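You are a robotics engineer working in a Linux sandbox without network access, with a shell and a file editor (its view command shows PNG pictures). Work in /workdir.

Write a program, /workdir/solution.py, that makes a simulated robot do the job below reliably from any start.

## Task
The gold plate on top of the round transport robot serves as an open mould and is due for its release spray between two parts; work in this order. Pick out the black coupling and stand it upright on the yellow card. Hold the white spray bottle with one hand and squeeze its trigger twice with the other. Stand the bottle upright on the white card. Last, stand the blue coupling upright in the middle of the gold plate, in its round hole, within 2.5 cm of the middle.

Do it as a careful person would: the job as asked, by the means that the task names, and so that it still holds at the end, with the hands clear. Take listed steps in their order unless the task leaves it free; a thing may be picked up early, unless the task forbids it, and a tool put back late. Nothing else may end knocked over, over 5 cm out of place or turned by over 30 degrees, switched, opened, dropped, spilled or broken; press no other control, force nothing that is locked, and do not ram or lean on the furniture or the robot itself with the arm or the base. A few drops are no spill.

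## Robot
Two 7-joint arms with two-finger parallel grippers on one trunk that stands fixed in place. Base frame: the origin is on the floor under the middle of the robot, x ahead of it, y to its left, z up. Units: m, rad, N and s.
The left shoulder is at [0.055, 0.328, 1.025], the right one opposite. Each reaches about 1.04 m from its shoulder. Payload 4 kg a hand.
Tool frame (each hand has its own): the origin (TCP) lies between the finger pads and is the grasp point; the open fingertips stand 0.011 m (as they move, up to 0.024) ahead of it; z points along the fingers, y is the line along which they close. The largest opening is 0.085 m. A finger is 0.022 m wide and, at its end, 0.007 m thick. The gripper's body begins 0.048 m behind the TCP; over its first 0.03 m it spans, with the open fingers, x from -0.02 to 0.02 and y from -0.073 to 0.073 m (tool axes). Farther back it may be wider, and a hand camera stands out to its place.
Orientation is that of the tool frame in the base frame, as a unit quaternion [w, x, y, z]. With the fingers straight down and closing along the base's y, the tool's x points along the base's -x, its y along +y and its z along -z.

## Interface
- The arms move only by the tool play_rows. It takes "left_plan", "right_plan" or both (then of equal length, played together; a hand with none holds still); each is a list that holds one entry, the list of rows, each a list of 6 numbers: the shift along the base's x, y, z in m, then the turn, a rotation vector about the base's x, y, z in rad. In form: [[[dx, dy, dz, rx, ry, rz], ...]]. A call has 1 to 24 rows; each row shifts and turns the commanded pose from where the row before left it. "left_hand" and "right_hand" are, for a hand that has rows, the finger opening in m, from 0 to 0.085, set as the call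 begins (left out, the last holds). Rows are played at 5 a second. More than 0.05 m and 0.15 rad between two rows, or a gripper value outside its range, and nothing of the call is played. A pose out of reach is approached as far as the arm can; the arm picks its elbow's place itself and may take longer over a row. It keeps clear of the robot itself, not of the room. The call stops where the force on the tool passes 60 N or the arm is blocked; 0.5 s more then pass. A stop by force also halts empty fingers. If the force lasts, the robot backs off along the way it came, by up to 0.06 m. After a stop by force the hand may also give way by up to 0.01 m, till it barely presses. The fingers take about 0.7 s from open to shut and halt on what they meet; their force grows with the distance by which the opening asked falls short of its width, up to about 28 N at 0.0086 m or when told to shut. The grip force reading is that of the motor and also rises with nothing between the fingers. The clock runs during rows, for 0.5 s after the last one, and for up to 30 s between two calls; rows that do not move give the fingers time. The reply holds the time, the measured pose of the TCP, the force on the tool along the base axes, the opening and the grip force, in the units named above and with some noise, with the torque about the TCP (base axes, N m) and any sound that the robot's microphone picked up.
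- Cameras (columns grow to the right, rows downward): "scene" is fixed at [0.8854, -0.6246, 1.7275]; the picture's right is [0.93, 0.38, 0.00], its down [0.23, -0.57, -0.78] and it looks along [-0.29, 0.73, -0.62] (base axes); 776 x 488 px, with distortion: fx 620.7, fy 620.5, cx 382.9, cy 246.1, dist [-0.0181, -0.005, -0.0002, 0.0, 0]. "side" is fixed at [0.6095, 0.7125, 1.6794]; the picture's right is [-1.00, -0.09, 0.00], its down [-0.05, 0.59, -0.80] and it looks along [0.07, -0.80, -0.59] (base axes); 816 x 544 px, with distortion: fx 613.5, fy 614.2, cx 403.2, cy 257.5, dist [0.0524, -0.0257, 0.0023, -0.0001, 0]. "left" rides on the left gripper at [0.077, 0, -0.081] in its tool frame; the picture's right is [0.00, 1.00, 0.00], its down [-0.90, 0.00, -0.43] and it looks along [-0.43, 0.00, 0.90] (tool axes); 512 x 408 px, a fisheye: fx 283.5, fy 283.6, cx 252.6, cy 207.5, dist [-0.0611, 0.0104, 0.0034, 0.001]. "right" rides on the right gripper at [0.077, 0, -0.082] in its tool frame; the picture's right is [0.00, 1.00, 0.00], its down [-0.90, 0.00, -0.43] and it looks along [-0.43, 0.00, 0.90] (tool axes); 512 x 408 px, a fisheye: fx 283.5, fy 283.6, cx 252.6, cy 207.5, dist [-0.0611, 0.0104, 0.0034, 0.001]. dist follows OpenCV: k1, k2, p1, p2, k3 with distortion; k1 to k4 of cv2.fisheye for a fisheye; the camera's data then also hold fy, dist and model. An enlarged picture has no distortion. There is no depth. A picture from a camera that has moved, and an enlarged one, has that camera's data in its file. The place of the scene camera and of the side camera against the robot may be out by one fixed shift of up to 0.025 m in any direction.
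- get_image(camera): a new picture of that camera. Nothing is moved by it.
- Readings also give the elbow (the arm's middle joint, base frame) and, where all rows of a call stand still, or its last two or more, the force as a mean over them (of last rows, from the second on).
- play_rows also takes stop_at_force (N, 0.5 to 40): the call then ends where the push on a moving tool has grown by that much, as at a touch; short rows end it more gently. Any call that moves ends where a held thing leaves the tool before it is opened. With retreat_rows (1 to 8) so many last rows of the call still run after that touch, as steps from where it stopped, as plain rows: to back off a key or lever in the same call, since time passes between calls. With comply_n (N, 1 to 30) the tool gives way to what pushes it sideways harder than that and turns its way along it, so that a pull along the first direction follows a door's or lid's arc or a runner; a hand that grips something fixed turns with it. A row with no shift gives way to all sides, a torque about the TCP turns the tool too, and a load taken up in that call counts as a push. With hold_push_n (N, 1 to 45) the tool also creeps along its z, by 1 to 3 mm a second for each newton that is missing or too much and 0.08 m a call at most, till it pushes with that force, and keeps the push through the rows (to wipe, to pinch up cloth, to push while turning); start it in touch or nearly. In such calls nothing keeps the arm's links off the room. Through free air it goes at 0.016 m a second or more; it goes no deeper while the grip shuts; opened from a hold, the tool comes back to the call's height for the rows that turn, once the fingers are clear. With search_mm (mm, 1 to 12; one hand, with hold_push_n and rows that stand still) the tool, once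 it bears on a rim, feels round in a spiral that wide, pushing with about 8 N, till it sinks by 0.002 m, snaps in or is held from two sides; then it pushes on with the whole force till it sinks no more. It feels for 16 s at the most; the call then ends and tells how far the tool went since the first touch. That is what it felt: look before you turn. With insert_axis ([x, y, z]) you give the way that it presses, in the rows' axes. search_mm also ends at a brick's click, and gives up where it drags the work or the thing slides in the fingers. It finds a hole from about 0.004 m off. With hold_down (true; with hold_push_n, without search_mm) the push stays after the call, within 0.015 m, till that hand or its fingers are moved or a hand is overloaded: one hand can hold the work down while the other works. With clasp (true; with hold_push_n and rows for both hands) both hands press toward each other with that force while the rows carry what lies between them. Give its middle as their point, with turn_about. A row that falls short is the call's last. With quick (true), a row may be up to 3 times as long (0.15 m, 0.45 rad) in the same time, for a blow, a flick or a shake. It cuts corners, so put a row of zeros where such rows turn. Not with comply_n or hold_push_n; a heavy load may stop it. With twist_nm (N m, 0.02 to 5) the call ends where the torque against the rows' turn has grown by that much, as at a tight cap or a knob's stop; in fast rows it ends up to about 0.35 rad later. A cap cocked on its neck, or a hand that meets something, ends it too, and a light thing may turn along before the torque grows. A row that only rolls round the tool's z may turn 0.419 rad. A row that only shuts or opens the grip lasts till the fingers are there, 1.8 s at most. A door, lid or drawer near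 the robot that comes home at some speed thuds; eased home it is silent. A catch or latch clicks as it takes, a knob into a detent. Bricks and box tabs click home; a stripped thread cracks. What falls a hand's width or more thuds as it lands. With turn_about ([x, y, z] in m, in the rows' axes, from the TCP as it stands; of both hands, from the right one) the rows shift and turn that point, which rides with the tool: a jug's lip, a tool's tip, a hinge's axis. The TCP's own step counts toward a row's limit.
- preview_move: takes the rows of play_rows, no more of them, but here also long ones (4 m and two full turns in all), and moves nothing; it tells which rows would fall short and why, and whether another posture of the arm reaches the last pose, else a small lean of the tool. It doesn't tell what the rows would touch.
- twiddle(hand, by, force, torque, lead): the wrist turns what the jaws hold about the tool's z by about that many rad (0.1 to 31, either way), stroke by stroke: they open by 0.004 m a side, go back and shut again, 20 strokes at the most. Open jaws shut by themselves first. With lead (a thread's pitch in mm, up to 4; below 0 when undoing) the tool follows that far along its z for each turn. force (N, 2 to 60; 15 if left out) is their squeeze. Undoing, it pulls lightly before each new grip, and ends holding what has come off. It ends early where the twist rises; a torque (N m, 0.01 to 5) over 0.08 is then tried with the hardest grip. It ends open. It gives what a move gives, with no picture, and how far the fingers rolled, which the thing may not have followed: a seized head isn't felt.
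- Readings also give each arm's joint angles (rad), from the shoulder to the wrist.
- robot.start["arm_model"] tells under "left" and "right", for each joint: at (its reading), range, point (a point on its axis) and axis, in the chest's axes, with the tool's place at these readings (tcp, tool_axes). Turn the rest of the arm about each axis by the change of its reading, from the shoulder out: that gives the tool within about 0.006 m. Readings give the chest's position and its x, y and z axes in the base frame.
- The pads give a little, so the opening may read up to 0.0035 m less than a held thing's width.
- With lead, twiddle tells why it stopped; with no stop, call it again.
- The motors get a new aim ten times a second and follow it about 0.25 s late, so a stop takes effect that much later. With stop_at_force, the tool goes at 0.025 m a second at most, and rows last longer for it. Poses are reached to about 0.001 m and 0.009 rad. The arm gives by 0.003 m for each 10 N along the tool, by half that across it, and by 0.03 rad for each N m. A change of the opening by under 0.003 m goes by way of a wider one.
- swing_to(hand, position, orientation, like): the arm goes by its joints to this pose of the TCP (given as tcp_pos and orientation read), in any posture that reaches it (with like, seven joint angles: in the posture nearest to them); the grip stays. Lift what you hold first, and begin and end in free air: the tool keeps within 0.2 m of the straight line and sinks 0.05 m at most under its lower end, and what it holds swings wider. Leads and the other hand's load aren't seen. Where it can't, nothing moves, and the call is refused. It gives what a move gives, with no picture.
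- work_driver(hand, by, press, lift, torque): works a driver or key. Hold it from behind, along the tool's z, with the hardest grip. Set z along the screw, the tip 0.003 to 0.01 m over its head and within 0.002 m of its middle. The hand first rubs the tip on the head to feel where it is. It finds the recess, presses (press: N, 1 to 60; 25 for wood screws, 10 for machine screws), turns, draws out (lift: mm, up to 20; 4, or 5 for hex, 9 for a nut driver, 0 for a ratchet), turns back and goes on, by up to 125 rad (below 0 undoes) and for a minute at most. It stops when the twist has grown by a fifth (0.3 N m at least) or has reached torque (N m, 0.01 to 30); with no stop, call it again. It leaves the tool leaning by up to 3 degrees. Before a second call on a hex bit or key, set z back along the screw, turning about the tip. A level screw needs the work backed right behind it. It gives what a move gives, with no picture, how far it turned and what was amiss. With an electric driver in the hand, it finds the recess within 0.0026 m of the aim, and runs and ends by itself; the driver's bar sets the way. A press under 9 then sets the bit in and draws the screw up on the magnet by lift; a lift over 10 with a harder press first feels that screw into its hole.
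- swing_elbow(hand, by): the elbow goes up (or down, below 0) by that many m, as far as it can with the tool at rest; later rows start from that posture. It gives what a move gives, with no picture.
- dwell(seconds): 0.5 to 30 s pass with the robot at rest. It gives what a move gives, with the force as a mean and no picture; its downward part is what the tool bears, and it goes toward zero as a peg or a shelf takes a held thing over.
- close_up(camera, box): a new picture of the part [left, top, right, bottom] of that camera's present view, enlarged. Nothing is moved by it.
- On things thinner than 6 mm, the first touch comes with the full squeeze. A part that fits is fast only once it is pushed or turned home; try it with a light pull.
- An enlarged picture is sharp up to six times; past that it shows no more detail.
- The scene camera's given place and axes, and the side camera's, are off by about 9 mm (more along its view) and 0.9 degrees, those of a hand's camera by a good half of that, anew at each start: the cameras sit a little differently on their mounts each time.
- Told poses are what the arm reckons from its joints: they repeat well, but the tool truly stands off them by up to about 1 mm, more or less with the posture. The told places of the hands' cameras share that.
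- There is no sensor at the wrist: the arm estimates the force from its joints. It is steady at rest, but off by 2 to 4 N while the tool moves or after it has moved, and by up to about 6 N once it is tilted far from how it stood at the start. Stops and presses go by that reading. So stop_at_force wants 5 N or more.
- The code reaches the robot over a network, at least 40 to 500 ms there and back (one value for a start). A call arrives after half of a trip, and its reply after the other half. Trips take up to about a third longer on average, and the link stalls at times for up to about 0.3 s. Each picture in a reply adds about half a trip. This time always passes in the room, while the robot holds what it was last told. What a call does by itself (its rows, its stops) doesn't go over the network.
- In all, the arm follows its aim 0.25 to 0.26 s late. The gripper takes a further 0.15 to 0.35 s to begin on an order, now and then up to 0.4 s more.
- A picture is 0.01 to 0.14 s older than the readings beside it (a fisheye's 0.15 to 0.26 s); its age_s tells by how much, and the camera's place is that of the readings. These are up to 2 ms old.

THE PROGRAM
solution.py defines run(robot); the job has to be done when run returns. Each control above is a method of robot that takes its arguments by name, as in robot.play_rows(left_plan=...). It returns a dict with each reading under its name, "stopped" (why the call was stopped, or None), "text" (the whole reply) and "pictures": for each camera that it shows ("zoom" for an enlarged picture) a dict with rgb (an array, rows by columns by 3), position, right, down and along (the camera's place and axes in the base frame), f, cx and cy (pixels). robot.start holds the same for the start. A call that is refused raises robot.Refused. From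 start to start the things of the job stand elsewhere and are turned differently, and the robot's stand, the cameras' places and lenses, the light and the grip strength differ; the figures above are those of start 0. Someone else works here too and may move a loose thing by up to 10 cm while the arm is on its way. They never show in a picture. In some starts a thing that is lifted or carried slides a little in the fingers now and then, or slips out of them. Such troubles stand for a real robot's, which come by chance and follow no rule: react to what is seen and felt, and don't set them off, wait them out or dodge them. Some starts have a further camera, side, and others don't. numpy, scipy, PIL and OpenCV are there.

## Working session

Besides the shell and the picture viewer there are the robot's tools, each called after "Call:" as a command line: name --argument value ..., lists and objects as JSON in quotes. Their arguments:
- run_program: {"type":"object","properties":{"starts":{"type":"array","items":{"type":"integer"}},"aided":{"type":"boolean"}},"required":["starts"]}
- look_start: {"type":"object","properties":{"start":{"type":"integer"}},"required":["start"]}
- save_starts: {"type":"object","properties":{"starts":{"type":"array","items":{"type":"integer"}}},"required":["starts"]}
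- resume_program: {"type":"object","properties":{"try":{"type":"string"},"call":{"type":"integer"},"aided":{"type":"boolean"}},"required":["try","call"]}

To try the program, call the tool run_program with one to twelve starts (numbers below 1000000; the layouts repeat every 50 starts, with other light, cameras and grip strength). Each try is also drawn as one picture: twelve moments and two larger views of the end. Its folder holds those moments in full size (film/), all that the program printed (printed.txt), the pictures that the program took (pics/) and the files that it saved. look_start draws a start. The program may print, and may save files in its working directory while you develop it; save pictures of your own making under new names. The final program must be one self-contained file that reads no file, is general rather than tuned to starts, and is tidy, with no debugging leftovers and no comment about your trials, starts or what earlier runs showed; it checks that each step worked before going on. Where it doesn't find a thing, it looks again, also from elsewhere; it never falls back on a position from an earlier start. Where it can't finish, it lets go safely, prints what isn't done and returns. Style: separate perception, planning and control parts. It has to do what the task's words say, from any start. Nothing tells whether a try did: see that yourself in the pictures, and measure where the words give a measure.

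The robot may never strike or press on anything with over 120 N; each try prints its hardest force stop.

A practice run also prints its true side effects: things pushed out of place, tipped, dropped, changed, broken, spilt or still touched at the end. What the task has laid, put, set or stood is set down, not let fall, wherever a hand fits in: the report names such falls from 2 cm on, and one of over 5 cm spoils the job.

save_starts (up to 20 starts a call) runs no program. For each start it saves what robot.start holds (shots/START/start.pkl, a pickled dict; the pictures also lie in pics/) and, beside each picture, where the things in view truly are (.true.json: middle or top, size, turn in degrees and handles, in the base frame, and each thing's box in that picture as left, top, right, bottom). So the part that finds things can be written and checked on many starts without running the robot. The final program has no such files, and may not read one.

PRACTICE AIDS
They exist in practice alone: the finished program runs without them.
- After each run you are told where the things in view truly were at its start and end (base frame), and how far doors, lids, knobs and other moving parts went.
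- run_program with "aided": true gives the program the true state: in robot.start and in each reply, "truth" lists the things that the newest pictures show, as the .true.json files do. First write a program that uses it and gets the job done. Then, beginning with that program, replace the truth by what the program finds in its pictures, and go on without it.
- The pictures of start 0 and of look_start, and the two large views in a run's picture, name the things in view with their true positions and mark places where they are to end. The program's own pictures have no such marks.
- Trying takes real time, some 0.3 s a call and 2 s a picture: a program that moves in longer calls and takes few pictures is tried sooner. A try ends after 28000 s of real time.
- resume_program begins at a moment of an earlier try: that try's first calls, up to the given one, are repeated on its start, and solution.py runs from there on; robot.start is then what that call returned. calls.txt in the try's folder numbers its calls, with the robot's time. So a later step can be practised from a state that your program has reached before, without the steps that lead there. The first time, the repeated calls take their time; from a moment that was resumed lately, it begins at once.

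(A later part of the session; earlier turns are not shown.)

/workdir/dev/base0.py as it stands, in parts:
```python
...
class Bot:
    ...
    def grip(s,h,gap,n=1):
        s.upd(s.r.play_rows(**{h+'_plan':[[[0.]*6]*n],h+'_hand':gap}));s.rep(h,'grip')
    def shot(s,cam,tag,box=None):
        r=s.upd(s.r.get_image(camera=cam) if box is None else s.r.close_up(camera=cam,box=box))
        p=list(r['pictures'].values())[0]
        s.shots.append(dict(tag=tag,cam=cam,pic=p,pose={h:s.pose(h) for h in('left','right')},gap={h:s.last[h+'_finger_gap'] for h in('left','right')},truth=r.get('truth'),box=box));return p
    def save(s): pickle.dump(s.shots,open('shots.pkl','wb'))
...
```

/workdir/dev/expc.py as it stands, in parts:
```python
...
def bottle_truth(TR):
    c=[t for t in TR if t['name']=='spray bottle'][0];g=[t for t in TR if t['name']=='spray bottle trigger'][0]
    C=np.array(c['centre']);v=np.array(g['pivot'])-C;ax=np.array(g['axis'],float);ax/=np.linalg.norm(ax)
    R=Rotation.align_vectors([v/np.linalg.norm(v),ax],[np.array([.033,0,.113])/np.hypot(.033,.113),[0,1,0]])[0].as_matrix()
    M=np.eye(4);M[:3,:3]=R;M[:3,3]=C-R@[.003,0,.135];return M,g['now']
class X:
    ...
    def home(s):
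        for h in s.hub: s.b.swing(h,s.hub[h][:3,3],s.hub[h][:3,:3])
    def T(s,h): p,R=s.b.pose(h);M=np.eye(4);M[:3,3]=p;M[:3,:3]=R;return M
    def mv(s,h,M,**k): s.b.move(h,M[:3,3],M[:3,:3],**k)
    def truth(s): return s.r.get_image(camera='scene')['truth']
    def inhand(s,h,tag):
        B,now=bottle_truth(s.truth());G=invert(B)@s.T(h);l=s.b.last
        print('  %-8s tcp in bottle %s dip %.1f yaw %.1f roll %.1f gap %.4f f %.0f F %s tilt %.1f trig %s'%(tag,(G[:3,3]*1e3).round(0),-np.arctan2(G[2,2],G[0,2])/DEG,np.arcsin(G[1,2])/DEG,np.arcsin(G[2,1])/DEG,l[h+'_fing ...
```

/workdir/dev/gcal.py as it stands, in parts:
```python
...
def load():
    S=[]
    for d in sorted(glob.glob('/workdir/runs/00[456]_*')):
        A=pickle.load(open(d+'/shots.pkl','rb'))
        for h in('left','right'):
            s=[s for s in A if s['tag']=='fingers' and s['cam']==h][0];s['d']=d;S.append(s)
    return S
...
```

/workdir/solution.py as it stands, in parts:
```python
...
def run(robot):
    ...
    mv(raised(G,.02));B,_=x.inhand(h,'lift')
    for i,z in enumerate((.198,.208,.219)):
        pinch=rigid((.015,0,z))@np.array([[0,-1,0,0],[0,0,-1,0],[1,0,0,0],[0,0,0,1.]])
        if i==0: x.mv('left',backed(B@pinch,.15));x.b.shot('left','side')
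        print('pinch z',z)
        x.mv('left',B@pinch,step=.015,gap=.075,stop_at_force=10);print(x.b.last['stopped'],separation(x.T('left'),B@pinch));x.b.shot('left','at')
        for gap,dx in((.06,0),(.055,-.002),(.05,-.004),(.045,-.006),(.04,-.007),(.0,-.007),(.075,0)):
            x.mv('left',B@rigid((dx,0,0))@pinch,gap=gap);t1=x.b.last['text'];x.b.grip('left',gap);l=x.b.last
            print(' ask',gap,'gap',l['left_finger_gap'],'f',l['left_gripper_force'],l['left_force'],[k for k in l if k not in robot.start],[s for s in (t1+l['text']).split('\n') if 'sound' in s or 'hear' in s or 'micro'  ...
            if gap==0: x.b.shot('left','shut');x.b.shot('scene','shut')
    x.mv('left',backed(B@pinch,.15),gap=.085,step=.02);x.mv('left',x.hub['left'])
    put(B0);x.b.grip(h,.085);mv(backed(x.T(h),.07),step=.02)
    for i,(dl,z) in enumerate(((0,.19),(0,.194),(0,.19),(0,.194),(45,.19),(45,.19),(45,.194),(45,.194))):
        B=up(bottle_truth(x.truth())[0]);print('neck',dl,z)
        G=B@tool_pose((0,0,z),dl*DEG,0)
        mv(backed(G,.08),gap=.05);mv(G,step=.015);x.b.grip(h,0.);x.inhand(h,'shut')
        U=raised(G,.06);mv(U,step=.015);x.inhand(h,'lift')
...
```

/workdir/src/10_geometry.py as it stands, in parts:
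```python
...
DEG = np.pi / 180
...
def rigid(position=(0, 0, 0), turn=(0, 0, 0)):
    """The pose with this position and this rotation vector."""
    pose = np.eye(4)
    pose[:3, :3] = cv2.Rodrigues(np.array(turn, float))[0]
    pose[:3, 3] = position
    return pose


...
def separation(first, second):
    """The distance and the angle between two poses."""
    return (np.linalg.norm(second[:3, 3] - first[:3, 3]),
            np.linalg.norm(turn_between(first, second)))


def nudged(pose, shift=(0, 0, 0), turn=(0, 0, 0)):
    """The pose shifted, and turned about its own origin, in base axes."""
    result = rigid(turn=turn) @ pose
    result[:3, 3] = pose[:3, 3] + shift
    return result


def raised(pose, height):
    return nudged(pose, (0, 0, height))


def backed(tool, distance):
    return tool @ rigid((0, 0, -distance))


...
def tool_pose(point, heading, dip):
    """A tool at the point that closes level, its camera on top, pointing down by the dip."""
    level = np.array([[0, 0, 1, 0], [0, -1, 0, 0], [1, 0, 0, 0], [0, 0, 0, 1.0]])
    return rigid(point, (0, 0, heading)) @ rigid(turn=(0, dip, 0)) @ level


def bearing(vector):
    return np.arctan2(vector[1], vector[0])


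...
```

```bash
cd /workdir && sed -e 's/tcp in bottle//' runs/009_start27/printed.txt | grep -v '^like' | cut -c1-210 | head -32; sed -e 's/tcp in bottle//; s/ trig.*//; s/ F \[.*\]//' runs/009_start27/printed.txt | sed -n '33,82p' | grep -v shut
```

```text
  lift      [-4. -1. 90.] dip 0.5 yaw 0.2 roll -0.1 gap 0.0559 f 25 F [-1.8, 0.6, -8.8] tilt 0.5 trig -0.0
pinch z 0.198
None (np.float64(0.0005763716488995374), np.float64(0.0025260386640093314))
 ask 0.06 gap 0.0614 f 3.3 [-2.2, -0.5, 2.7] ['left_mean force', 'right_mean force', "left joints allow a turn about the tool's z of"] []            [-4. -1. 91.] dip 0.6 yaw 0.3 roll 0.1 gap 0.0559 f 25 F [-1.
 ask 0.055 gap 0.0585 f 6.6 [-3.6, 0.3, 2.5] ['left_mean force', 'right_mean force', "left joints allow a turn about the tool's z of", 'stopped in row 1 (left hand)'] ['heard: clicktime: 37.0']            [-5. 
 ask 0.05 gap 0.0525 f 8.4 [-5.8, 0.2, 1.6] ['left_mean force', 'right_mean force', "left joints allow a turn about the tool's z of"] ['heard: clicktime: 40.1']            [-5. -0. 91.] dip 1.1 yaw 0.2 roll 0.3
 ask 0.045 gap 0.0481 f 10.9 [-5.4, -0.3, 2.0] ['left_mean force', 'right_mean force', "left joints allow a turn about the tool's z of"] []            [-4.  1. 96.] dip 0.7 yaw -0.0 roll 0.7 gap 0.0555 f 25 F [
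 ask 0.04 gap 0.0477 f 24.6 [-5.4, 1.2, -0.2] ['left_mean force', 'right_mean force', "left joints allow a turn about the tool's z of"] []            [-4.  1. 96.] dip 0.8 yaw 0.2 roll 0.4 gap 0.0555 f 26 F [3.
 ask 0.0 gap 0.0477 f 24.4 [-6.1, 0.2, -2.2] ['left_mean force', 'right_mean force', "left joints allow a turn about the tool's z of"] []            [-5.  0. 96.] dip 1.2 yaw 0.3 roll 0.4 gap 0.0555 f 25 F [2.3
 ask 0.075 gap 0.0747 f 0.1 [-1.0, -0.6, 1.1] ['left_mean force', 'right_mean force', "left joints allow a turn about the tool's z of"] []            [-4.  0. 96.] dip 1.2 yaw 0.3 roll -0.1 gap 0.0555 f 25 F [-
pinch z 0.208
None (np.float64(0.0008785095468707898), np.float64(0.007198955777849619))
 ask 0.06 gap 0.0625 f 6.9 [-2.5, -1.5, 2.0] ['left_mean force', 'right_mean force', "left joints allow a turn about the tool's z of"] []            [-4.  0. 97.] dip 1.6 yaw 0.4 roll 0.1 gap 0.0555 f 25 F [-2.
 ask 0.055 gap 0.0585 f 10.2 [-3.4, -2.2, 3.0] ['left_mean force', 'right_mean force', "left joints allow a turn about the tool's z of"] ['heard: clicktime: 54.0']            [-5.  1. 97.] dip 1.4 yaw 0.3 roll 
 ask 0.05 gap 0.0544 f 15.7 [-5.5, -2.3, 4.0] ['left_mean force', 'right_mean force', "left joints allow a turn about the tool's z of"] []            [-5.  1. 97.] dip 1.6 yaw 0.1 roll 0.4 gap 0.0555 f 25 F [0.
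 ask 0.045 gap 0.0536 f 22.3 [-6.3, 0.9, 1.5] ['left_mean force', 'right_mean force', "left joints allow a turn about the tool's z of"] []            [-4. -0. 97.] dip 1.9 yaw 0.2 roll 0.6 gap 0.0555 f 26 F [-0
 ask 0.04 gap 0.0536 f 22.6 [-3.2, -2.7, 1.5] ['left_mean force', 'right_mean force', "left joints allow a turn about the tool's z of"] []            [-5. -0. 97.] dip 2.4 yaw 0.1 roll 0.4 gap 0.0555 f 25 F [0.
 ask 0.0 gap 0.0536 f 23.0 [-5.2, -2.7, 2.4] ['left_mean force', 'right_mean force', "left joints allow a turn about the tool's z of"] []            [-4. -0. 97.] dip 2.4 yaw -0.0 roll 0.4 gap 0.0555 f 25 F [-0
 ask 0.075 gap 0.0747 f 0.1 [-4.3, 0.4, 3.3] ['left_mean force', 'right_mean force', "left joints allow a turn about the tool's z of"] []            [-4.  0. 97.] dip 1.6 yaw 0.4 roll 0.1 gap 0.0555 f 26 F [-2.
pinch z 0.219
None (np.float64(0.005638712094860539), np.float64(0.00861167294452084))
 ask 0.06 gap 0.0625 f 7.0 [-3.9, 2.3, -5.4] ['left_mean force', 'right_mean force', "left joints allow a turn about the tool's z of"] []            [-4. -0. 96.] dip -0.1 yaw 0.1 roll 0.5 gap 0.0555 f 26 F [-2
 ask 0.055 gap 0.0577 f 10.5 [-4.8, 3.1, -13.2] ['left_mean force', 'right_mean force', "left joints allow a turn about the tool's z of"] ['heard: clicktime: 69.5']            [-5.  1. 97.] dip 0.5 yaw 0.0 roll
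 ask 0.05 gap 0.0551 f 17.3 [-4.4, 3.3, -14.5] ['left_mean force', 'right_mean force', "left joints allow a turn about the tool's z of"] []            [-5.  1. 97.] dip 0.3 yaw -0.0 roll 0.3 gap 0.0555 f 25 F [
 ask 0.045 gap 0.054 f 21.4 [-6.5, 3.8, -13.2] ['left_mean force', 'right_mean force', "left joints allow a turn about the tool's z of"] []            [-4. -0. 96.] dip 0.8 yaw -0.0 roll 0.7 gap 0.0555 f 26 F [
 ask 0.04 gap 0.054 f 21.4 [-4.3, 3.0, -14.3] ['left_mean force', 'right_mean force', "left joints allow a turn about the tool's z of"] []            [-4. -0. 96.] dip 0.8 yaw -0.1 roll 0.7 gap 0.0555 f 25 F [0
 ask 0.0 gap 0.054 f 21.6 [-3.5, 3.4, -14.9] ['left_mean force', 'right_mean force', "left joints allow a turn about the tool's z of"] []            [-4. -0. 96.] dip 1.3 yaw 0.4 roll 0.5 gap 0.0555 f 26 F [0.9
 ask 0.075 gap 0.0747 f 0.1 [-0.2, 1.3, -12.7] ['left_mean force', 'right_mean force', "left joints allow a turn about the tool's z of"] []            [-4.  1. 96.] dip 0.9 yaw 0.3 roll 0.4 gap 0.0555 f 26 F [-
  over      [-3. -0. 95.] dip 2.0 yaw 1.1 roll -1.2 gap 0.0559 f 26 F [0.3, -0.6, -10.3] tilt 2.3 trig -0.0
  over      [-3. -0. 95.] dip 2.3 yaw 0.9 roll -1.1 gap 0.0559 f 26 F [-2.4, 1.4, -11.3] tilt 0.3 trig -0.0
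neck 0 0.19
  shut      [  2.   0. 190.] dip 0.4 yaw -0.0 roll -0.0 gap 0.0300 f 25 F [-0.3, 1.2, -2.0] tilt 0.5 trig -0.0
neck 0 0.19
  lift      [  1.   0. 191.] dip 0.7 yaw -0.1 roll 0.0 gap 0.0300 f 25 tilt 0.7
  carry     [  1.   0. 190.] dip 0.4 yaw -0.0 roll -0.0 gap 0.0300 f 26 tilt 0.5
  roll35    [  2.  -1. 191.] dip 0.4 yaw 0.4 roll -3.3 gap 0.0300 f 26 tilt 31.4
  over      [  2.  -1. 191.] dip 0.4 yaw 0.5 roll -3.2 gap 0.0300 f 26 tilt 2.2
  over      [  1.  -1. 191.] dip 0.7 yaw 0.1 roll -3.1 gap 0.0300 f 25 tilt 0.5
neck 0 0.194
  lift      [  1.   0. 194.] dip 0.2 yaw 0.0 roll -0.4 gap 0.0296 f 26 tilt 0.5
  carry     [  2.   0. 195.] dip 0.3 yaw -0.1 roll -0.4 gap 0.0296 f 26 tilt 0.5
  roll35    [  1.  -0. 195.] dip 0.0 yaw -0.2 roll -3.7 gap 0.0296 f 25 tilt 31.1
  over      [  1.   0. 196.] dip -0.0 yaw -0.3 roll -3.0 gap 0.0296 f 26 tilt 2.4
  over      [  1.  -1. 196.] dip 0.2 yaw -0.2 roll -2.9 gap 0.0296 f 25 tilt 0.5
neck 0 0.19
  lift      [  2.  -0. 197.] dip 0.2 yaw 0.1 roll 0.2 gap 0.0292 f 26 tilt 0.2
  carry     [  2.  -0. 197.] dip 0.3 yaw 0.2 roll -0.0 gap 0.0292 f 26 tilt 0.3
  roll35    [  3.  -1. 196.] dip 0.3 yaw 0.2 roll 0.3 gap 0.0292 f 26 tilt 34.7
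  over      [  3.  -1. 196.] dip 0.3 yaw 0.1 roll 0.1 gap 0.0292 f 26 tilt 0.6
  over      [  6.   0. 197.] dip -0.2 yaw 3.8 roll 0.1 gap 0.0292 f 26 tilt 0.4
neck 0 0.194
  lift      [ -3.   1. 197.] dip 0.2 yaw -0.3 roll -0.1 gap 0.0296 f 26 tilt 0.3
  carry     [ -3.  -0. 197.] dip 0.3 yaw -0.2 roll -0.1 gap 0.0296 f 26 tilt 0.3
  roll35    [ -3.   0. 197.] dip 0.1 yaw -0.6 roll -0.2 gap 0.0296 f 25 tilt 34.5
  over      [ -2.   0. 197.] dip 0.1 yaw -0.1 roll -0.3 gap 0.0296 f 26 tilt 0.2
  over      [ -2.   0. 197.] dip -0.1 yaw -0.6 roll -0.1 gap 0.0296 f 26 tilt 0.3
neck 45 0.19
  lift      [  2.   1. 197.] dip -0.0 yaw 45.2 roll 0.2 gap 0.0292 f 26 tilt 0.4
  carry     [  1.   1. 197.] dip -0.1 yaw 45.0 roll 0.1 gap 0.0292 f 26 tilt 0.1
  roll35    [  1.   0. 197.] dip -0.1 yaw 45.5 roll 0.1 gap 0.0292 f 26 tilt 34.9
  over      [  2.   1. 197.] dip 0.1 yaw 45.0 roll -0.3 gap 0.0292 f 26 tilt 0.1
  over      [  1.   1. 197.] dip 0.3 yaw 44.9 roll -0.1 gap 0.0292 f 26 tilt 0.1
neck 45 0.19
  lift      [  1.  -0. 191.] dip 0.5 yaw 45.0 roll -0.4 gap 0.0300 f 25 tilt 0.5
  carry     [  0.  -0. 190.] dip 0.6 yaw 45.0 roll -0.4 gap 0.0300 f 26 tilt 0.5
  roll35    [  1.  -1. 191.] dip 0.2 yaw 45.2 roll -3.5 gap 0.0300 f 27 tilt 31.2
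  over      [  1.  -1. 191.] dip 0.9 yaw 45.4 roll -3.4 gap 0.0300 f 26 tilt 3.0
  over      [  1.  -1. 190.] dip 0.2 yaw 45.3 roll -3.3 gap 0.0300 f 26 tilt 0.5
neck 45 0.194
  lift      [  0.  -0. 194.] dip 0.4 yaw 45.4 roll -0.4 gap 0.0296 f 26 tilt 0.5
  carry     [ -0.  -1. 195.] dip 0.4 yaw 45.8 roll -0.4 gap 0.0296 f 26 tilt 0.5
  roll35    [  1.  -1. 195.] dip 0.5 yaw 45.4 roll -3.5 gap 0.0296 f 25 tilt 31.4
  over      [  0.  -1. 196.] dip 0.2 yaw 45.2 roll -3.7 gap 0.0296 f 26 tilt 3.1
  over      [  0.  -1. 195.] dip -0.6 yaw 45.6 roll -3.1 gap 0.0296 f 26 tilt 0.7
neck 45 0.194
```

```bash
cd /workdir && grep '^ ask' runs/009_start27/printed.txt | sed -e 's/\[.left_mean[^]]*\]//; s/tcp in bottle.*trig/trig/' | cut -c1-120; ls runs/009_start27/pics | head -20; head -30 runs/009_start27/calls.txt | cut -c1-200; python - <<'E'
import pickle,sys
sys.path.insert(0,'/workdir/dev')
import numpy as np,cv2
A=pickle.load(open('/workdir/runs/009_start27/shots.pkl','rb'))
ims=[cv2.resize(s['pic']['rgb'],(512,408)) for s in A if s['cam']=='left'][:6]
cv2.imwrite('/workdir/dev/a.png',np.vstack([np.hstack(ims[:3]),np.hstack(ims[3:6])])[...,::-1])
E
```

```text
 ask 0.06 gap 0.0614 f 3.3 [-2.2, -0.5, 2.7]  []           trig -0.0
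 ask 0.055 gap 0.0585 f 6.6 [-3.6, 0.3, 2.5]  ['heard: clicktime: 37.0']           trig 4.6
 ask 0.05 gap 0.0525 f 8.4 [-5.8, 0.2, 1.6]  ['heard: clicktime: 40.1']           trig 13.7
 ask 0.045 gap 0.0481 f 10.9 [-5.4, -0.3, 2.0]  []           trig 20.0
 ask 0.04 gap 0.0477 f 24.6 [-5.4, 1.2, -0.2]  []           trig 20.0
 ask 0.0 gap 0.0477 f 24.4 [-6.1, 0.2, -2.2]  []           trig 20.0
 ask 0.075 gap 0.0747 f 0.1 [-1.0, -0.6, 1.1]  []           trig -0.0
 ask 0.06 gap 0.0625 f 6.9 [-2.5, -1.5, 2.0]  []           trig 1.0
 ask 0.055 gap 0.0585 f 10.2 [-3.4, -2.2, 3.0]  ['heard: clicktime: 54.0']           trig 9.6
 ask 0.05 gap 0.0544 f 15.7 [-5.5, -2.3, 4.0]  []           trig 17.8
 ask 0.045 gap 0.0536 f 22.3 [-6.3, 0.9, 1.5]  []           trig 20.0
 ask 0.04 gap 0.0536 f 22.6 [-3.2, -2.7, 1.5]  []           trig 20.0
 ask 0.0 gap 0.0536 f 23.0 [-5.2, -2.7, 2.4]  []           trig 20.0
 ask 0.075 gap 0.0747 f 0.1 [-4.3, 0.4, 3.3]  []           trig -0.0
 ask 0.06 gap 0.0625 f 7.0 [-3.9, 2.3, -5.4]  []           trig 1.2
 ask 0.055 gap 0.0577 f 10.5 [-4.8, 3.1, -13.2]  ['heard: clicktime: 69.5']           trig 10.8
 ask 0.05 gap 0.0551 f 17.3 [-4.4, 3.3, -14.5]  []           trig 15.9
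 ask 0.045 gap 0.054 f 21.4 [-6.5, 3.8, -13.2]  []           trig 20.0
 ask 0.04 gap 0.054 f 21.4 [-4.3, 3.0, -14.3]  []           trig 20.0
 ask 0.0 gap 0.054 f 21.6 [-3.5, 3.4, -14.9]  []           trig 20.0
 ask 0.075 gap 0.0747 f 0.1 [-0.2, 1.3, -12.7]  []           trig -0.0
000_left.json
000_left.png
000_right.json
000_right.png
000_scene.json
000_scene.png
000_side.json
000_side.png
005_scene.json
005_scene.png
012_scene.json
012_scene.png
014_left.json
014_left.png
017_left.json
017_left.png
020_scene.json
020_scene.png
023_scene.json
023_scene.png
1 5.9 s swing_to
2 12.0 s swing_to
3 12.0 s get_image
4 14.9 s play_rows
5 16.2 s play_rows
6 17.9 s play_rows
7 19.9 s play_rows
8 21.4 s play_rows
9 21.5 s get_image
10 25.8 s play_rows
11 25.9 s get_image
12 32.5 s play_rows
13 32.6 s get_image
14 33.9 s play_rows
15 34.7 s play_rows
16 34.7 s get_image
17 36.0 s play_rows
18 37.0 s play_rows
19 37.1 s get_image
20 38.7 s play_rows
21 40.1 s play_rows
22 40.2 s get_image
23 41.7 s play_rows
24 42.5 s play_rows
25 42.5 s get_image
26 43.8 s play_rows
27 44.6 s play_rows
28 44.7 s get_image
29 45.5 s play_rows
30 46.2 s play_rows
```

View /workdir/dev/a.png

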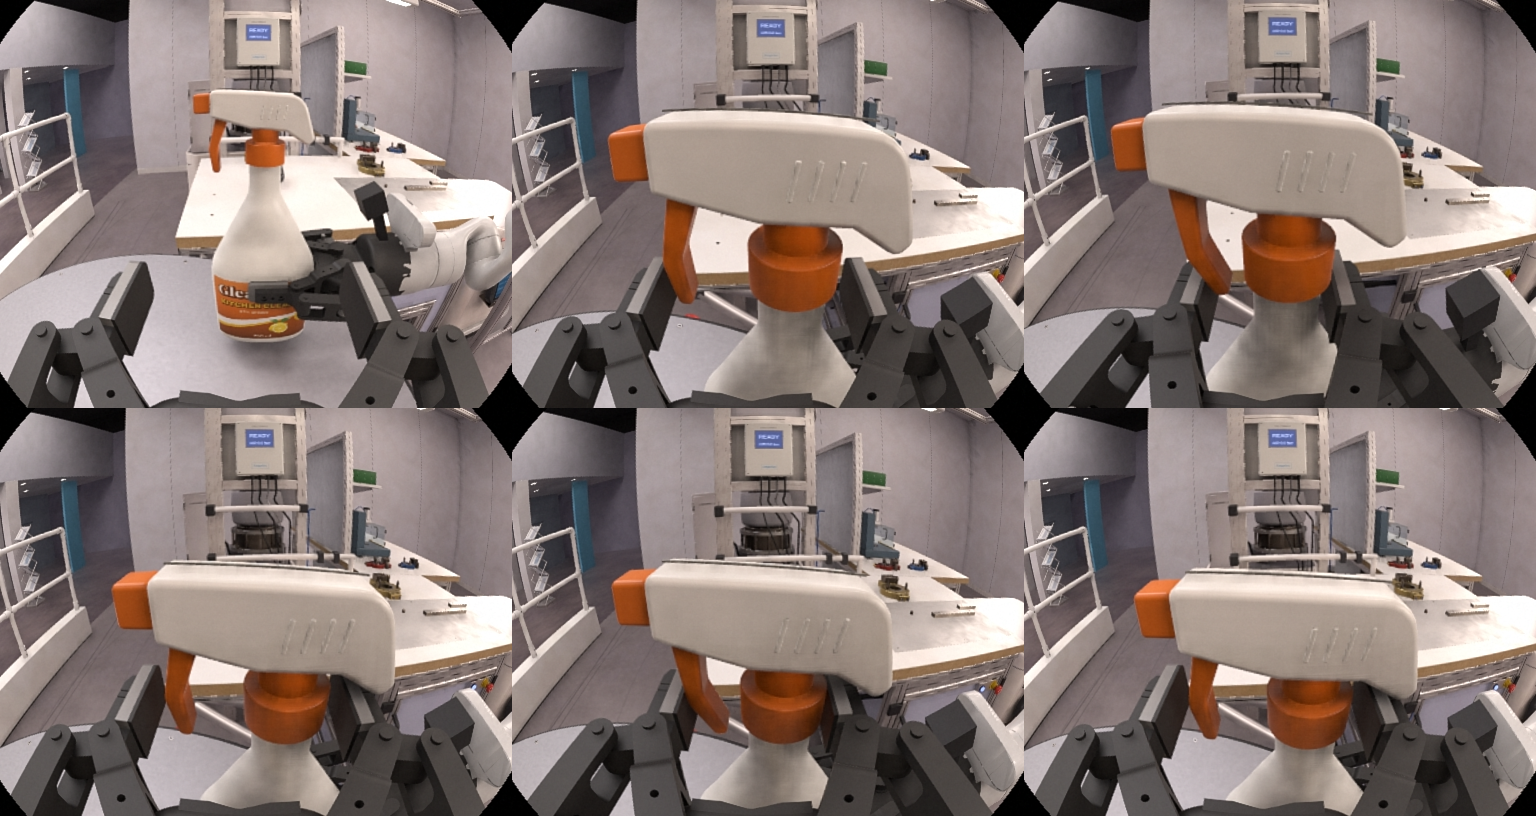

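```bash
cd /workdir
cat > dev/exp4.py <<'E'
def run(robot):
    x=X(robot);x.home();h='right';mv=lambda M,**k:x.mv(h,M,**k)
    def up(B): return rigid((*B[:2,3],1.04),(0,0,bearing(B[:3,0])))
    def put(target):
        for d in (.03,.01):
            B1,G1=x.inhand(h,'over');P=target@G1;mv(raised(P,d))
        mv(raised(P,-.006),step=.003,stop_at_force=6);x.b.grip(h,.055);mv(backed(x.T(h),.08),step=.02)
    B0=up(bottle_truth(x.truth())[0]);B1=rigid((.55,-.15,1.04),(0,0,-50*DEG))
    G=B0@tool_pose((0,0,.19),45*DEG,0);mv(raised(backed(G,.1),.05),gap=.055);mv(backed(G,.08));mv(G,step=.015);x.b.grip(h,0.);mv(raised(G,.03));put(B1)
    for i,(z,zp,dp) in enumerate(((.184,.209,0),(.180,.207,15),(.187,.211,15),(.184,.209,15))):
        B=up(bottle_truth(x.truth())[0]);print('neck',z,zp,dp)
        G=B@tool_pose((0,-.006,z),90*DEG,0)
        mv(backed(G,.08),gap=.042);mv(G,step=.015,stop_at_force=8);x.inhand(h,'open');x.b.shot(h,'hold');x.b.grip(h,0.);x.inhand(h,'shut')
        mv(raised(G,.03),step=.015);_,H=x.inhand(h,'lift')
        S=rigid((.42,.0,1.08),(0,0,0))@H;mv(S,step=.02);x.inhand(h,'carry')
        mv(nudged(S,(0,0,-.01),(0,42*DEG,0)),turn=.06);B,_=x.inhand(h,'tilt');x.b.shot(h,'tilt')
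        K=B@tool_pose((.016,.005,zp),-90*DEG,dp*DEG)
        x.mv('left',backed(K,.12),gap=.074);x.b.shot('left','side');x.mv('left',backed(K,.05));x.mv('left',K,step=.01,stop_at_force=10);l=x.b.last
        print(l['stopped'],separation(x.T('left'),K),l['left_force'],l['left_joint angles'],l['right_joint angles']);x.b.shot('left','at')
        for gap,dx in((.064,0),(.045,-.005),(.072,0),(.064,0),(.045,-.005),(.072,0)):
            x.mv('left',nudged(K,B[:3,0]*dx),gap=gap);t1=x.b.last['text'];x.b.grip('left',gap);l=x.b.last
            print(' ask',gap,'gap',l['left_finger_gap'],'f',l['left_gripper_force'],l['left_force'],(t1+l['text']).count('click'),l['stopped'],end='');x.inhand(h,'')
            if gap==.045 and i==0: x.b.shot('left','shut');x.b.shot('scene','shut')
        x.mv('left',backed(K,.14),step=.02);x.inhand(h,'free');mv(S,turn=.06);put(B1)
    x.b.save()
E
cat src/10_geometry.py src/20_models.py dev/base0.py dev/expc.py dev/exp4.py > solution.py
```

```text
(no output)
```

Call:
run_program --starts '[27]' --aided true

```text
start 27: the program ran to its end; ended at 293 s after 227 calls; force stops 0; side effects: spray tipped; spray on the floor; spray was dropped, not set down; picture: runs/010_start27/film.png
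truly, at the start (base frame, m): black coupling middle [0.647, 0.127, 1.075], turned -45.0 degrees; index card middle [0.435, 0.053, 1.041], turned 48.0 degrees; spray bottle middle [0.672, -0.203, 1.175], turned -139.0 degrees; spray bottle trigger middle [0.7, -0.179, 1.265], turned to -0.0 degrees (shut 0.0, open 20.0); index card middle [0.525, -0.083, 1.041], turned 89.0 degrees; blue coupling middle [0.718, 0.296, 1.067], turned -110.0 degrees; large tool plate middle [0.643, 0.135, 1.07], turned -65.0 degrees
truly, at the end (base frame, m): black coupling middle [0.647, 0.127, 1.075], turned -45.0 degrees; index card middle [0.435, 0.053, 1.041], turned 48.0 degrees; spray bottle middle [0.066, 0.306, 0.027], turned -78.0 degrees; spray bottle trigger middle [-0.03, 0.324, 0.025], turned to -0.0 degrees (shut 0.0, open 20.0); index card middle [0.525, -0.083, 1.041], turned 89.0 degrees; blue coupling middle [0.718, 0.296, 1.067], turned -110.0 degrees; large tool plate middle [0.643, 0.135, 1.07], turned -65.0 degrees
truly, parts that move: spray bottle trigger turns from 0 (shut) to 20 (open) degrees: -0 at the start, -0 to 20 on the way, -0 at the end; transport robot stop button slides from 0 (shut) to 8 (open) mm: 0 at the start, 0 to 0 on the way, 0 at the end
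 9.3 trig -0.0
  over     tcp in bottle [-503.  -83.    3.] dip -1.8 yaw -14.6 roll 16.1 gap 0.0000 f 19 F [-0.6, 1.4, -1.9] tilt 8.6 trig -0.0
neck 0.184 0.209 15
  open     tcp in bottle [-217.  -82.   65.] dip 8.3 yaw 46.9 roll 9.5 gap 0.0422 f 0 F [-1.0, 0.3, -1.7] tilt 7.7 trig -0.0
  shut     tcp in bottle [-218.  -81.   67.] dip 8.3 yaw 47.6 roll 8.5 gap 0.0000 f 19 F [-1.4, 0.9, -0.7] tilt 6.6 trig -0.0
  lift     tcp in bottle [-204.  -88.   81.] dip 10.4 yaw 48.9 roll 10.6 gap 0.0000 f 19 F [-1.6, -0.1, 1.3] tilt 8.5 trig -0.0
  carry    tcp in bottle [-407.  -18.   11.] dip 2.4 yaw -4.7 roll 13.2 gap 0.0000 f 19 F [-1.4, 1.1, -2.9] tilt 7.6 trig -0.0
  tilt     tcp in bottle [-495.   19.  -33.] dip 25.9 yaw -16.1 roll -20.2 gap 0.0000 f 19 F [0.7, 1.8, -1.4] tilt 7.3 trig -0.0
None (np.float64(0.0002588040287121292), np.float64(0.00591960586673694)) [-1.9, 0.0, -6.9] [-2.798, 0.742, -2.51, 1.834, -0.253, 0.864, 0.586] [-1.913, 0.773, -2.909, 2.377, 0.147, 0.503, -0.428]
 ask 0.064 gap 0.0636 f 0.1 [-2.0, -0.4, -6.9] 0 None           tcp in bottle [-308.  387.  -21.] dip 44.2 yaw -51.5 roll -26.0 gap 0.0000 f 19 F [-2.9, 0.5, -1.1] tilt 6.5 trig -0.0
 ask 0.045 gap 0.0455 f 0.1 [-2.5, -0.4, 1.8] 0 None           tcp in bottle [ -452. -1109.    53.] dip 38.9 yaw 30.5 roll -32.8 gap 0.0000 f 18 F [-3.9, 0.3, -1.3] tilt 90.9 trig -0.0
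 ask 0.072 gap 0.0725 f 0.0 [-2.8, -1.0, 1.3] 0 None           tcp in bottle [ -451. -1110.    58.] dip 39.0 yaw 30.4 roll -32.9 gap 0.0000 f 19 F [-2.7, 0.4, -1.2] tilt 90.6 trig -0.0
 ask 0.064 gap 0.0644 f 0.1 [-2.2, 1.1, 1.0] 0 None           tcp in bottle [ -451. -1110.    58.] dip 39.0 yaw 30.4 roll -32.9 gap 0.0000 f 19 F [-3.2, 1.3, -0.7] tilt 90.6 trig -0.0
 ask 0.045 gap 0.0455 f 0.1 [-1.7, 1.3, 1.7] 0 None           tcp in bottle [ -451. -1110.    58.] dip 39.0 yaw 30.4 roll -32.9 gap 0.0000 f 19 F [-2.8, 1.7, -1.4] tilt 90.6 trig -0.0
 ask 0.072 gap 0.0725 f 0.0 [-2.3, 0.4, 0.1] 0 None           tcp in bottle [ -451. -1110.    58.] dip 39.0 yaw 30.4 roll -32.9 gap 0.0000 f 19 F [-2.9, 1.6, -1.3] tilt 90.6 trig -0.0
  free     tcp in bottle [ -451. -1110.    58.] dip 39.0 yaw 30.4 roll -32.9 gap 0.0000 f 19 F [-1.7, -0.1, 0.1] tilt 90.6 trig -0.0
  over     tcp in bottle [ -451. -1115.    59.] dip 47.5 yaw 20.3 roll -38.8 gap 0.0000 f 19 F [0.1, 0.8, -2.3] tilt 90.6 trig -0.0
  over     tcp in bottle [ -494. -1113.   206.] dip 61.4 yaw 13.9 roll -19.0 gap 0.0000 f 19 F [-0.5, -0.2, -0.8] tilt 90.6 trig -0.0
```

```bash
cd /workdir && sed -e 's/tcp in bottle//; s/  */ /g' runs/010_start27/printed.txt | grep -v '^like' | cut -c1-230 | head -38;  python - <<'E'
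import pickle,sys
import numpy as np,cv2
A=pickle.load(open('/workdir/runs/010_start27/shots.pkl','rb'))
ims=[cv2.resize(s['pic']['rgb'],(512,408)) for s in A][:6]
cv2.imwrite('/workdir/dev/a.png',np.vstack([np.hstack(ims[:3]),np.hstack(ims[3:6])])[...,::-1])
E
```

```text
 over [ 1. 0. 190.] dip 1.0 yaw 45.2 roll -0.4 gap 0.0300 f 26 F [-1.6, 0.2, -8.3] tilt 0.9 trig -0.0
 over [ 1. 0. 190.] dip -0.4 yaw 45.3 roll -0.0 gap 0.0300 f 26 F [-0.1, 0.5, -10.9] tilt 1.1 trig -0.0
neck 0.184 0.209 0
 open [ -2. -24. 178.] dip -89.3 yaw 84.1 roll 0.9 gap 0.0429 f 1 F [0.1, -1.9, -0.2] tilt 5.8 trig -0.0
 shut [ 0. -24. 179.] dip -86.1 yaw 84.2 roll -0.4 gap 0.0374 f 26 F [-1.2, -1.0, 0.0] tilt 5.8 trig -0.0
 lift [ 0. -31. 197.] dip -16.6 yaw 88.1 roll 0.1 gap 0.0244 f 26 F [-1.5, 0.1, -10.9] tilt 0.5 trig -0.0
 carry [ -0. -31. 197.] dip 0.4 yaw 88.3 roll -0.3 gap 0.0244 f 26 F [-2.5, -0.7, -8.4] tilt 0.6 trig -0.0
 tilt [ -0. -30. 197.] dip 1.7 yaw 88.6 roll -0.8 gap 0.0244 f 26 F [-2.6, 1.5, -10.9] tilt 40.8 trig -0.0
None (np.float64(0.0006028517492149982), np.float64(0.008538881062525634)) [-3.5, -0.7, 1.6] [0.3, 0.284, 0.33, 1.843, -1.628, 1.648, 1.407] [-0.983, 0.75, -1.587, 1.915, -1.065, 0.73, 1.199]
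 ask 0.064 gap 0.0659 f 3.5 [-4.8, -0.1, 2.4] 0 None [ -0. -32. 196.] dip -0.6 yaw 88.7 roll -0.7 gap 0.0241 f 26 F [0.4, -0.9, -10.0] tilt 41.3 trig -0.0
 ask 0.045 gap 0.0451 f 0.5 [-6.4, 0.4, 1.0] 1 None [-18. -38. 201.] dip 17.4 yaw 85.7 roll -26.3 gap 0.0000 f 21 F [1.8, -0.1, -5.8] tilt 15.6 trig -0.0
 ask 0.072 gap 0.071 f 0.0 [-2.9, -1.0, -3.8] 0 None [-12. -43. 193.] dip 26.2 yaw 86.4 roll -28.5 gap 0.0000 f 20 F [-3.4, 0.1, -1.2] tilt 13.4 trig -0.0
 ask 0.064 gap 0.0633 f 0.1 [-1.9, -1.6, -5.3] 0 None [-14. -41. 196.] dip 29.9 yaw 86.8 roll -28.1 gap 0.0000 f 21 F [-3.5, 0.0, -0.3] tilt 13.8 trig -0.0
 ask 0.045 gap 0.0448 f 0.0 [-1.5, 0.6, -6.1] 0 None [-17. -36. 199.] dip 23.6 yaw 84.8 roll -25.6 gap 0.0000 f 21 F [-3.5, -0.1, 0.2] tilt 16.3 trig -0.0
 ask 0.072 gap 0.0718 f 0.2 [-1.5, 0.9, -6.3] 0 None [-10. -42. 195.] dip 25.8 yaw 86.4 roll -28.1 gap 0.0000 f 21 F [-0.8, -0.4, -0.7] tilt 13.8 trig -0.0
 free [ -18. -183. 196.] dip 21.6 yaw 85.6 roll -27.0 gap 0.0000 f 21 F [-0.8, 0.2, -0.3] tilt 14.9 trig -0.0
 over [ -16. -181. 205.] dip 4.6 yaw 86.7 roll 13.3 gap 0.0000 f 21 F [-2.1, 1.0, -1.2] tilt 13.2 trig -0.0
 over [ -41. -405. 206.] dip -11.1 yaw 35.5 roll 21.8 gap 0.0000 f 21 F [-1.1, 1.5, -3.4] tilt 13.2 trig -0.0
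neck 0.18 0.207 15
 open [-43. -30. 148.] dip 28.3 yaw 60.9 roll 15.8 gap 0.0433 f 1 F [0.3, -5.1, -3.1] tilt 20.9 trig 0.4
 shut [-44. -32. 149.] dip 33.0 yaw 61.2 roll 17.3 gap 0.0000 f 20 F [1.0, -4.1, 0.0] tilt 23.3 trig 0.1
 lift [-46. -7. 159.] dip 19.8 yaw 75.5 roll 13.1 gap 0.0000 f 21 F [-0.7, 0.1, -0.7] tilt 13.9 trig -0.0
 carry [ -80. -155. 160.] dip 6.3 yaw 66.9 roll 25.7 gap 0.0000 f 20 F [-1.9, 1.3, -1.8] tilt 12.9 trig -0.0
 tilt [ -74. -154. 150.] dip 31.7 yaw 68.7 roll -14.1 gap 0.0000 f 21 F [-1.3, 1.1, -1.5] tilt 14.3 trig -0.0
None (np.float64(0.0007941358869715931), np.float64(0.005366608571552788)) [-1.3, -1.1, -4.7] [-0.414, 0.215, -0.093, 1.6, -1.199, 1.724, 1.623] [-1.189, 0.44, -1.681, 2.028, 1.974, -0.744, -1.773]
 ask 0.064 gap 0.064 f 0.0 [-2.1, 1.2, -5.0] 0 None [-104. -151. 178.] dip 33.9 yaw 58.7 roll -16.3 gap 0.0000 f 20 F [-2.4, -0.2, -1.8] tilt 12.0 trig -0.0
 ask 0.045 gap 0.0536 f 21.0 [-2.7, 1.0, -5.9] 1 None [-110. -140. 172.] dip 29.8 yaw 58.5 roll -20.3 gap 0.0000 f 21 F [-2.1, 0.5, -0.8] tilt 7.9 trig 20.0
 ask 0.072 gap 0.071 f 0.0 [-1.7, -0.1, -5.6] 0 None [-116. -138. 169.] dip 26.5 yaw 57.8 roll -23.6 gap 0.0000 f 20 F [-2.4, 1.3, -1.1] tilt 4.4 trig -0.0
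 ask 0.064 gap 0.0636 f 0.0 [-1.9, 1.1, -5.6] 0 None [-118. -135. 165.] dip 22.7 yaw 54.8 roll -17.2 gap 0.0000 f 20 F [-1.4, 0.8, -0.5] tilt 10.9 trig -0.0
 ask 0.045 gap 0.0536 f 21.1 [-1.7, -0.2, -0.1] 1 None [-127. -127. 172.] dip 25.4 yaw 53.9 roll -23.0 gap 0.0000 f 20 F [-1.2, 2.6, 0.2] tilt 5.2 trig 20.0
 ask 0.072 gap 0.0722 f 0.1 [-1.9, -0.1, -6.4] 0 None [-135. -122. 166.] dip 20.4 yaw 50.7 roll -23.9 gap 0.0000 f 21 F [-1.9, 1.1, 0.3] tilt 4.1 trig -0.0
 free [-186. -243. 117.] dip 17.5 yaw 50.3 roll -22.1 gap 0.0000 f 21 F [-2.4, 0.5, -0.1] tilt 6.4 trig -0.0
 over [-189. -242. 124.] dip 2.8 yaw 46.1 roll 18.3 gap 0.0000 f 20 F [-0.9, 0.8, -1.0] tilt 5.5 trig -0.0
 over [-253. -267. 117.] dip -1.9 yaw 17.7 roll 26.0 gap 0.0000 f 21 F [-0.2, 1.2, -1.5] tilt 12.6 trig -0.0
neck 0.187 0.211 15
 open [-109. -122. 118.] dip 14.1 yaw 64.0 roll 12.4 gap 0.0422 f 0 F [-0.7, -0.7, -0.8] tilt 9.4 trig -0.0
 shut [-109. -123. 120.] dip 15.6 yaw 63.9 roll 12.7 gap 0.0000 f 19 F [-0.9, -0.4, 0.0] tilt 9.8 trig -0.0
 lift [-109. -122. 118.] dip 14.5 yaw 64.2 roll 12.3 gap 0.0000 f 20 F [-0.6, -0.4, 0.1] tilt 9.4 trig -0.0
```

View /workdir/dev/a.png

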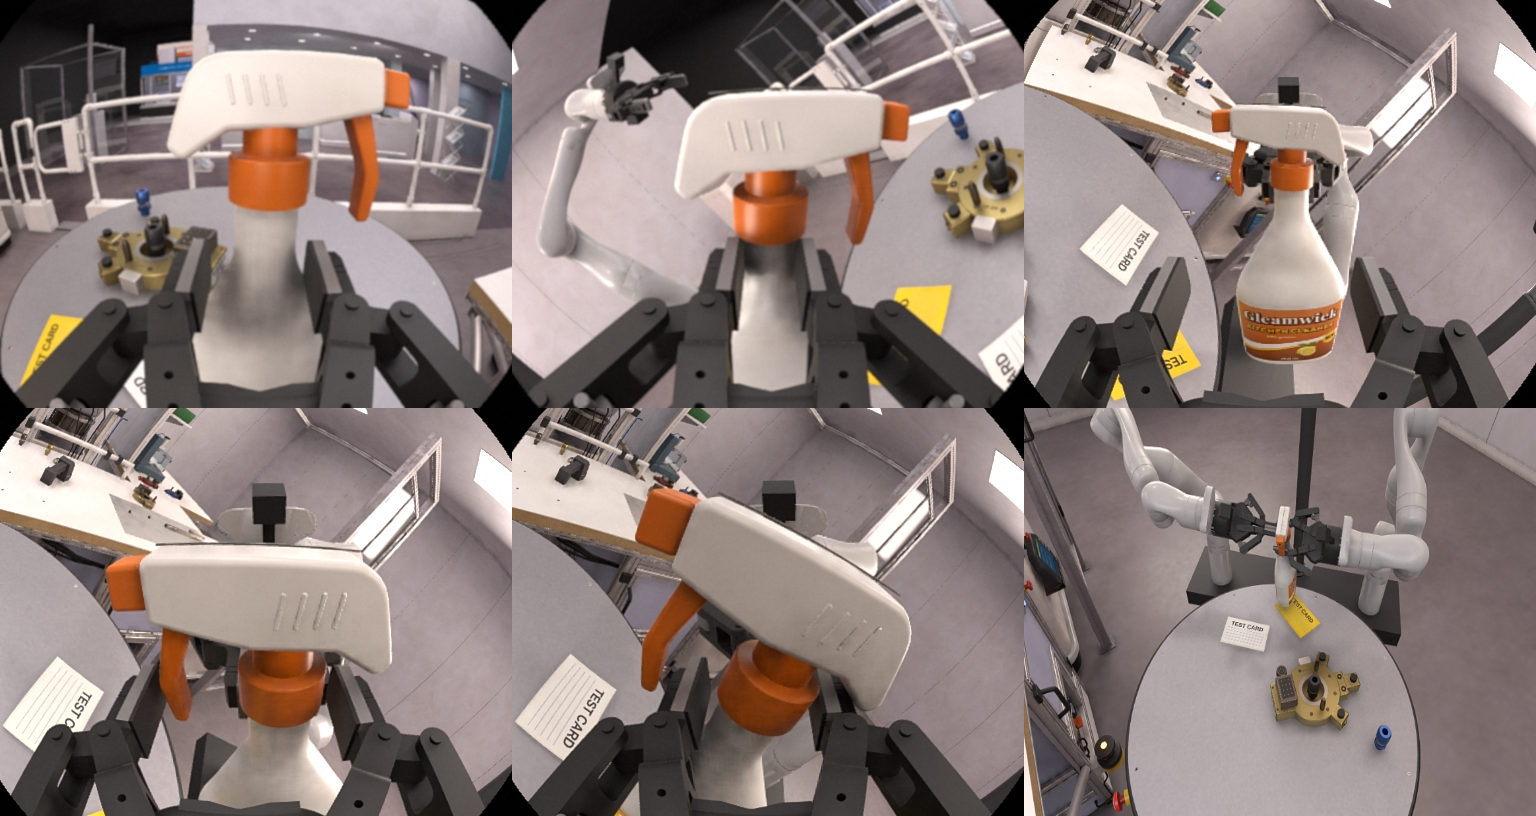

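```bash
cd /workdir && python - <<'E'
s=open('dev/exp4.py').read()
s=s.replace("((.184,.209,0),(.180,.207,15),(.187,.211,15),(.184,.209,15))","((.190,.214,10),(.187,.211,10),(.183,.208,10),(.196,.2195,10))")
s=s.replace("gap=.042);mv(G,step=.015,stop_at_force=8);x.inhand(h,'open');","gap=.054);mv(G,step=.015,stop_at_force=8);x.inhand(h,'open');").replace("(0,-.006,z)","(0,-.002,z)")
s=s.replace("_,H=x.inhand(h,'lift')","_,H=x.inhand(h,'lift')\n        if abs(H[1,3])>.012: put(B1);continue")
s=s.replace("(.016,.005,zp)","(.017,.007,zp)").replace("gap=.074","gap=.072").replace("((.064,0),(.045,-.005),(.072,0),(.064,0),(.045,-.005),(.072,0))","((.064,-.002),(.042,-.006),(.07,0),(.064,-.002),(.042,-.006),(.07,0))").replace("gap==.045 and i==0","gap==.042")
s=s.replace("x.inhand(h,'free');","_,H=x.inhand(h,'free');assert abs(H[1,3])<.03;").replace("x.b.shot('scene','shut')","x.b.save()")
open('dev/exp4.py','w').write(s)
E
cat src/10_geometry.py src/20_models.py dev/base0.py dev/expc.py dev/exp4.py > solution.py
```

```text
(no output)
```

Call:
run_program --starts '[27]' --aided true

```text
start 27: the program ran to its end; ended at 229 s after 211 calls; force stops 0; side effects: spray is still touched; picture: runs/011_start27/film.png
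truly, at the start (base frame, m): black coupling middle [0.647, 0.127, 1.075], turned -45.0 degrees; index card middle [0.435, 0.053, 1.041], turned 48.0 degrees; spray bottle middle [0.672, -0.203, 1.175], turned -139.0 degrees; spray bottle trigger middle [0.7, -0.179, 1.265], turned to -0.0 degrees (shut 0.0, open 20.0); index card middle [0.525, -0.083, 1.041], turned 89.0 degrees; blue coupling middle [0.718, 0.296, 1.067], turned -110.0 degrees; large tool plate middle [0.643, 0.135, 1.07], turned -65.0 degrees
truly, at the end (base frame, m): black coupling middle [0.647, 0.127, 1.075], turned -45.0 degrees; index card middle [0.435, 0.053, 1.041], turned 48.0 degrees; spray bottle middle [0.511, -0.214, 1.179], turned 107.0 degrees; spray bottle trigger middle [0.516, -0.239, 1.273], turned to -0.0 degrees (shut 0.0, open 20.0); index card middle [0.527, -0.088, 1.041], turned 86.0 degrees; blue coupling middle [0.718, 0.296, 1.067], turned -110.0 degrees; large tool plate middle [0.643, 0.135, 1.07], turned -65.0 degrees
truly, parts that move: spray bottle trigger turns from 0 (shut) to 20 (open) degrees: -0 at the start, -0 to 20 on the way, -0 at the end; transport robot stop button slides from 0 (shut) to 8 (open) mm: 0 at the start, 0 to 0 on the way, 0 at the end
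ap 0.0326 f 15 F [-1.2, 0.1, -10.2] tilt 5.4 trig -0.0
neck 0.196 0.2195 10
  open     tcp in bottle [ -4.   4. 194.] dip 90.7 yaw 88.4 roll 1.2 gap 0.0544 f 0 F [-2.3, -1.1, -0.6] tilt 2.1 trig -0.0
  shut     tcp in bottle [  0.   2. 195.] dip 68.8 yaw 88.8 roll 0.5 gap 0.0300 f 26 F [0.5, 0.0, 1.0] tilt 1.2 trig -0.0
  lift     tcp in bottle [  0.   2. 194.] dip 84.2 yaw 89.0 roll 0.1 gap 0.0300 f 26 F [-2.2, -1.3, -9.8] tilt 1.0 trig -0.0
  carry    tcp in bottle [  0.   2. 195.] dip 81.0 yaw 88.4 roll 0.4 gap 0.0300 f 26 F [-2.0, -1.1, -9.2] tilt 0.7 trig -0.0
  tilt     tcp in bottle [  1.   2. 195.] dip 70.4 yaw 88.7 roll -3.9 gap 0.0296 f 26 F [-2.2, 1.0, -8.3] tilt 37.3 trig -0.0
stopped in row 5 (left hand): the force on the tool changed by as much as was asked; the commanded pose now lies on the row's line, as far along as the tool got (np.float64(0.014866931686639068), np.float64(0.007661541860852914)) [-0.5, 0.3, 1.1] [0.016, 0.305, 0.014, 1.613, -1.407, 1.621, 1.265] [-0.48, 1.529, -2.388, 1.887, -1.948, -0.747, 2.416]
 ask 0.064 gap 0.067 f 6.8 [-3.2, 11.5, 10.0] 0 None           tcp in bottle [  1.   2. 195.] dip 92.6 yaw 85.2 roll -3.4 gap 0.0296 f 27 F [0.4, -12.4, -15.1] tilt 39.0 trig -0.0
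 ask 0.042 gap 0.0422 f 0.2 [-2.4, 1.9, -1.4] 0 None           tcp in bottle [  1.   3. 195.] dip 93.5 yaw 85.5 roll -4.0 gap 0.0300 f 26 F [-2.7, -3.4, -5.7] tilt 38.3 trig -0.0
 ask 0.07 gap 0.0703 f 0.0 [-3.2, -2.5, -3.8] 0 None           tcp in bottle [  1.   3. 195.] dip 94.4 yaw 85.3 roll -4.0 gap 0.0300 f 26 F [-0.3, 4.3, -1.7] tilt 38.3 trig -0.0
 ask 0.064 gap 0.0644 f 0.1 [-3.6, -0.7, -3.3] 0 None           tcp in bottle [  1.   3. 195.] dip 93.8 yaw 85.1 roll -3.8 gap 0.0300 f 26 F [1.0, 2.2, -0.7] tilt 38.6 trig -0.0
 ask 0.042 gap 0.0414 f 0.1 [-4.2, 3.7, -4.4] 0 None           tcp in bottle [  2.   3. 195.] dip 92.2 yaw 85.1 roll -4.1 gap 0.0300 f 26 F [1.3, -2.7, -5.0] tilt 38.6 trig -0.0
 ask 0.07 gap 0.0688 f 0.0 [-5.1, 0.6, -3.5] 0 None           tcp in bottle [  1.   3. 195.] dip 92.4 yaw 84.7 roll -4.1 gap 0.0300 f 26 F [1.4, 0.8, -0.7] tilt 38.6 trig -0.0
  free     tcp in bottle [  1.   2. 195.] dip 102.3 yaw 85.3 roll -4.3 gap 0.0300 f 26 F [-1.8, 0.6, -9.4] tilt 37.9 trig -0.0
  over     tcp in bottle [  1.   2. 195.] dip 102.3 yaw 85.2 roll -3.7 gap 0.0296 f 26 F [-4.1, -0.6, -10.3] tilt 5.1 trig -0.0
  over     tcp in bottle [  1.   3. 196.] dip 103.8 yaw 85.3 roll -2.9 gap 0.0296 f 26 F [-2.8, 1.0, -10.2] tilt 0.5 trig -0.0
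```

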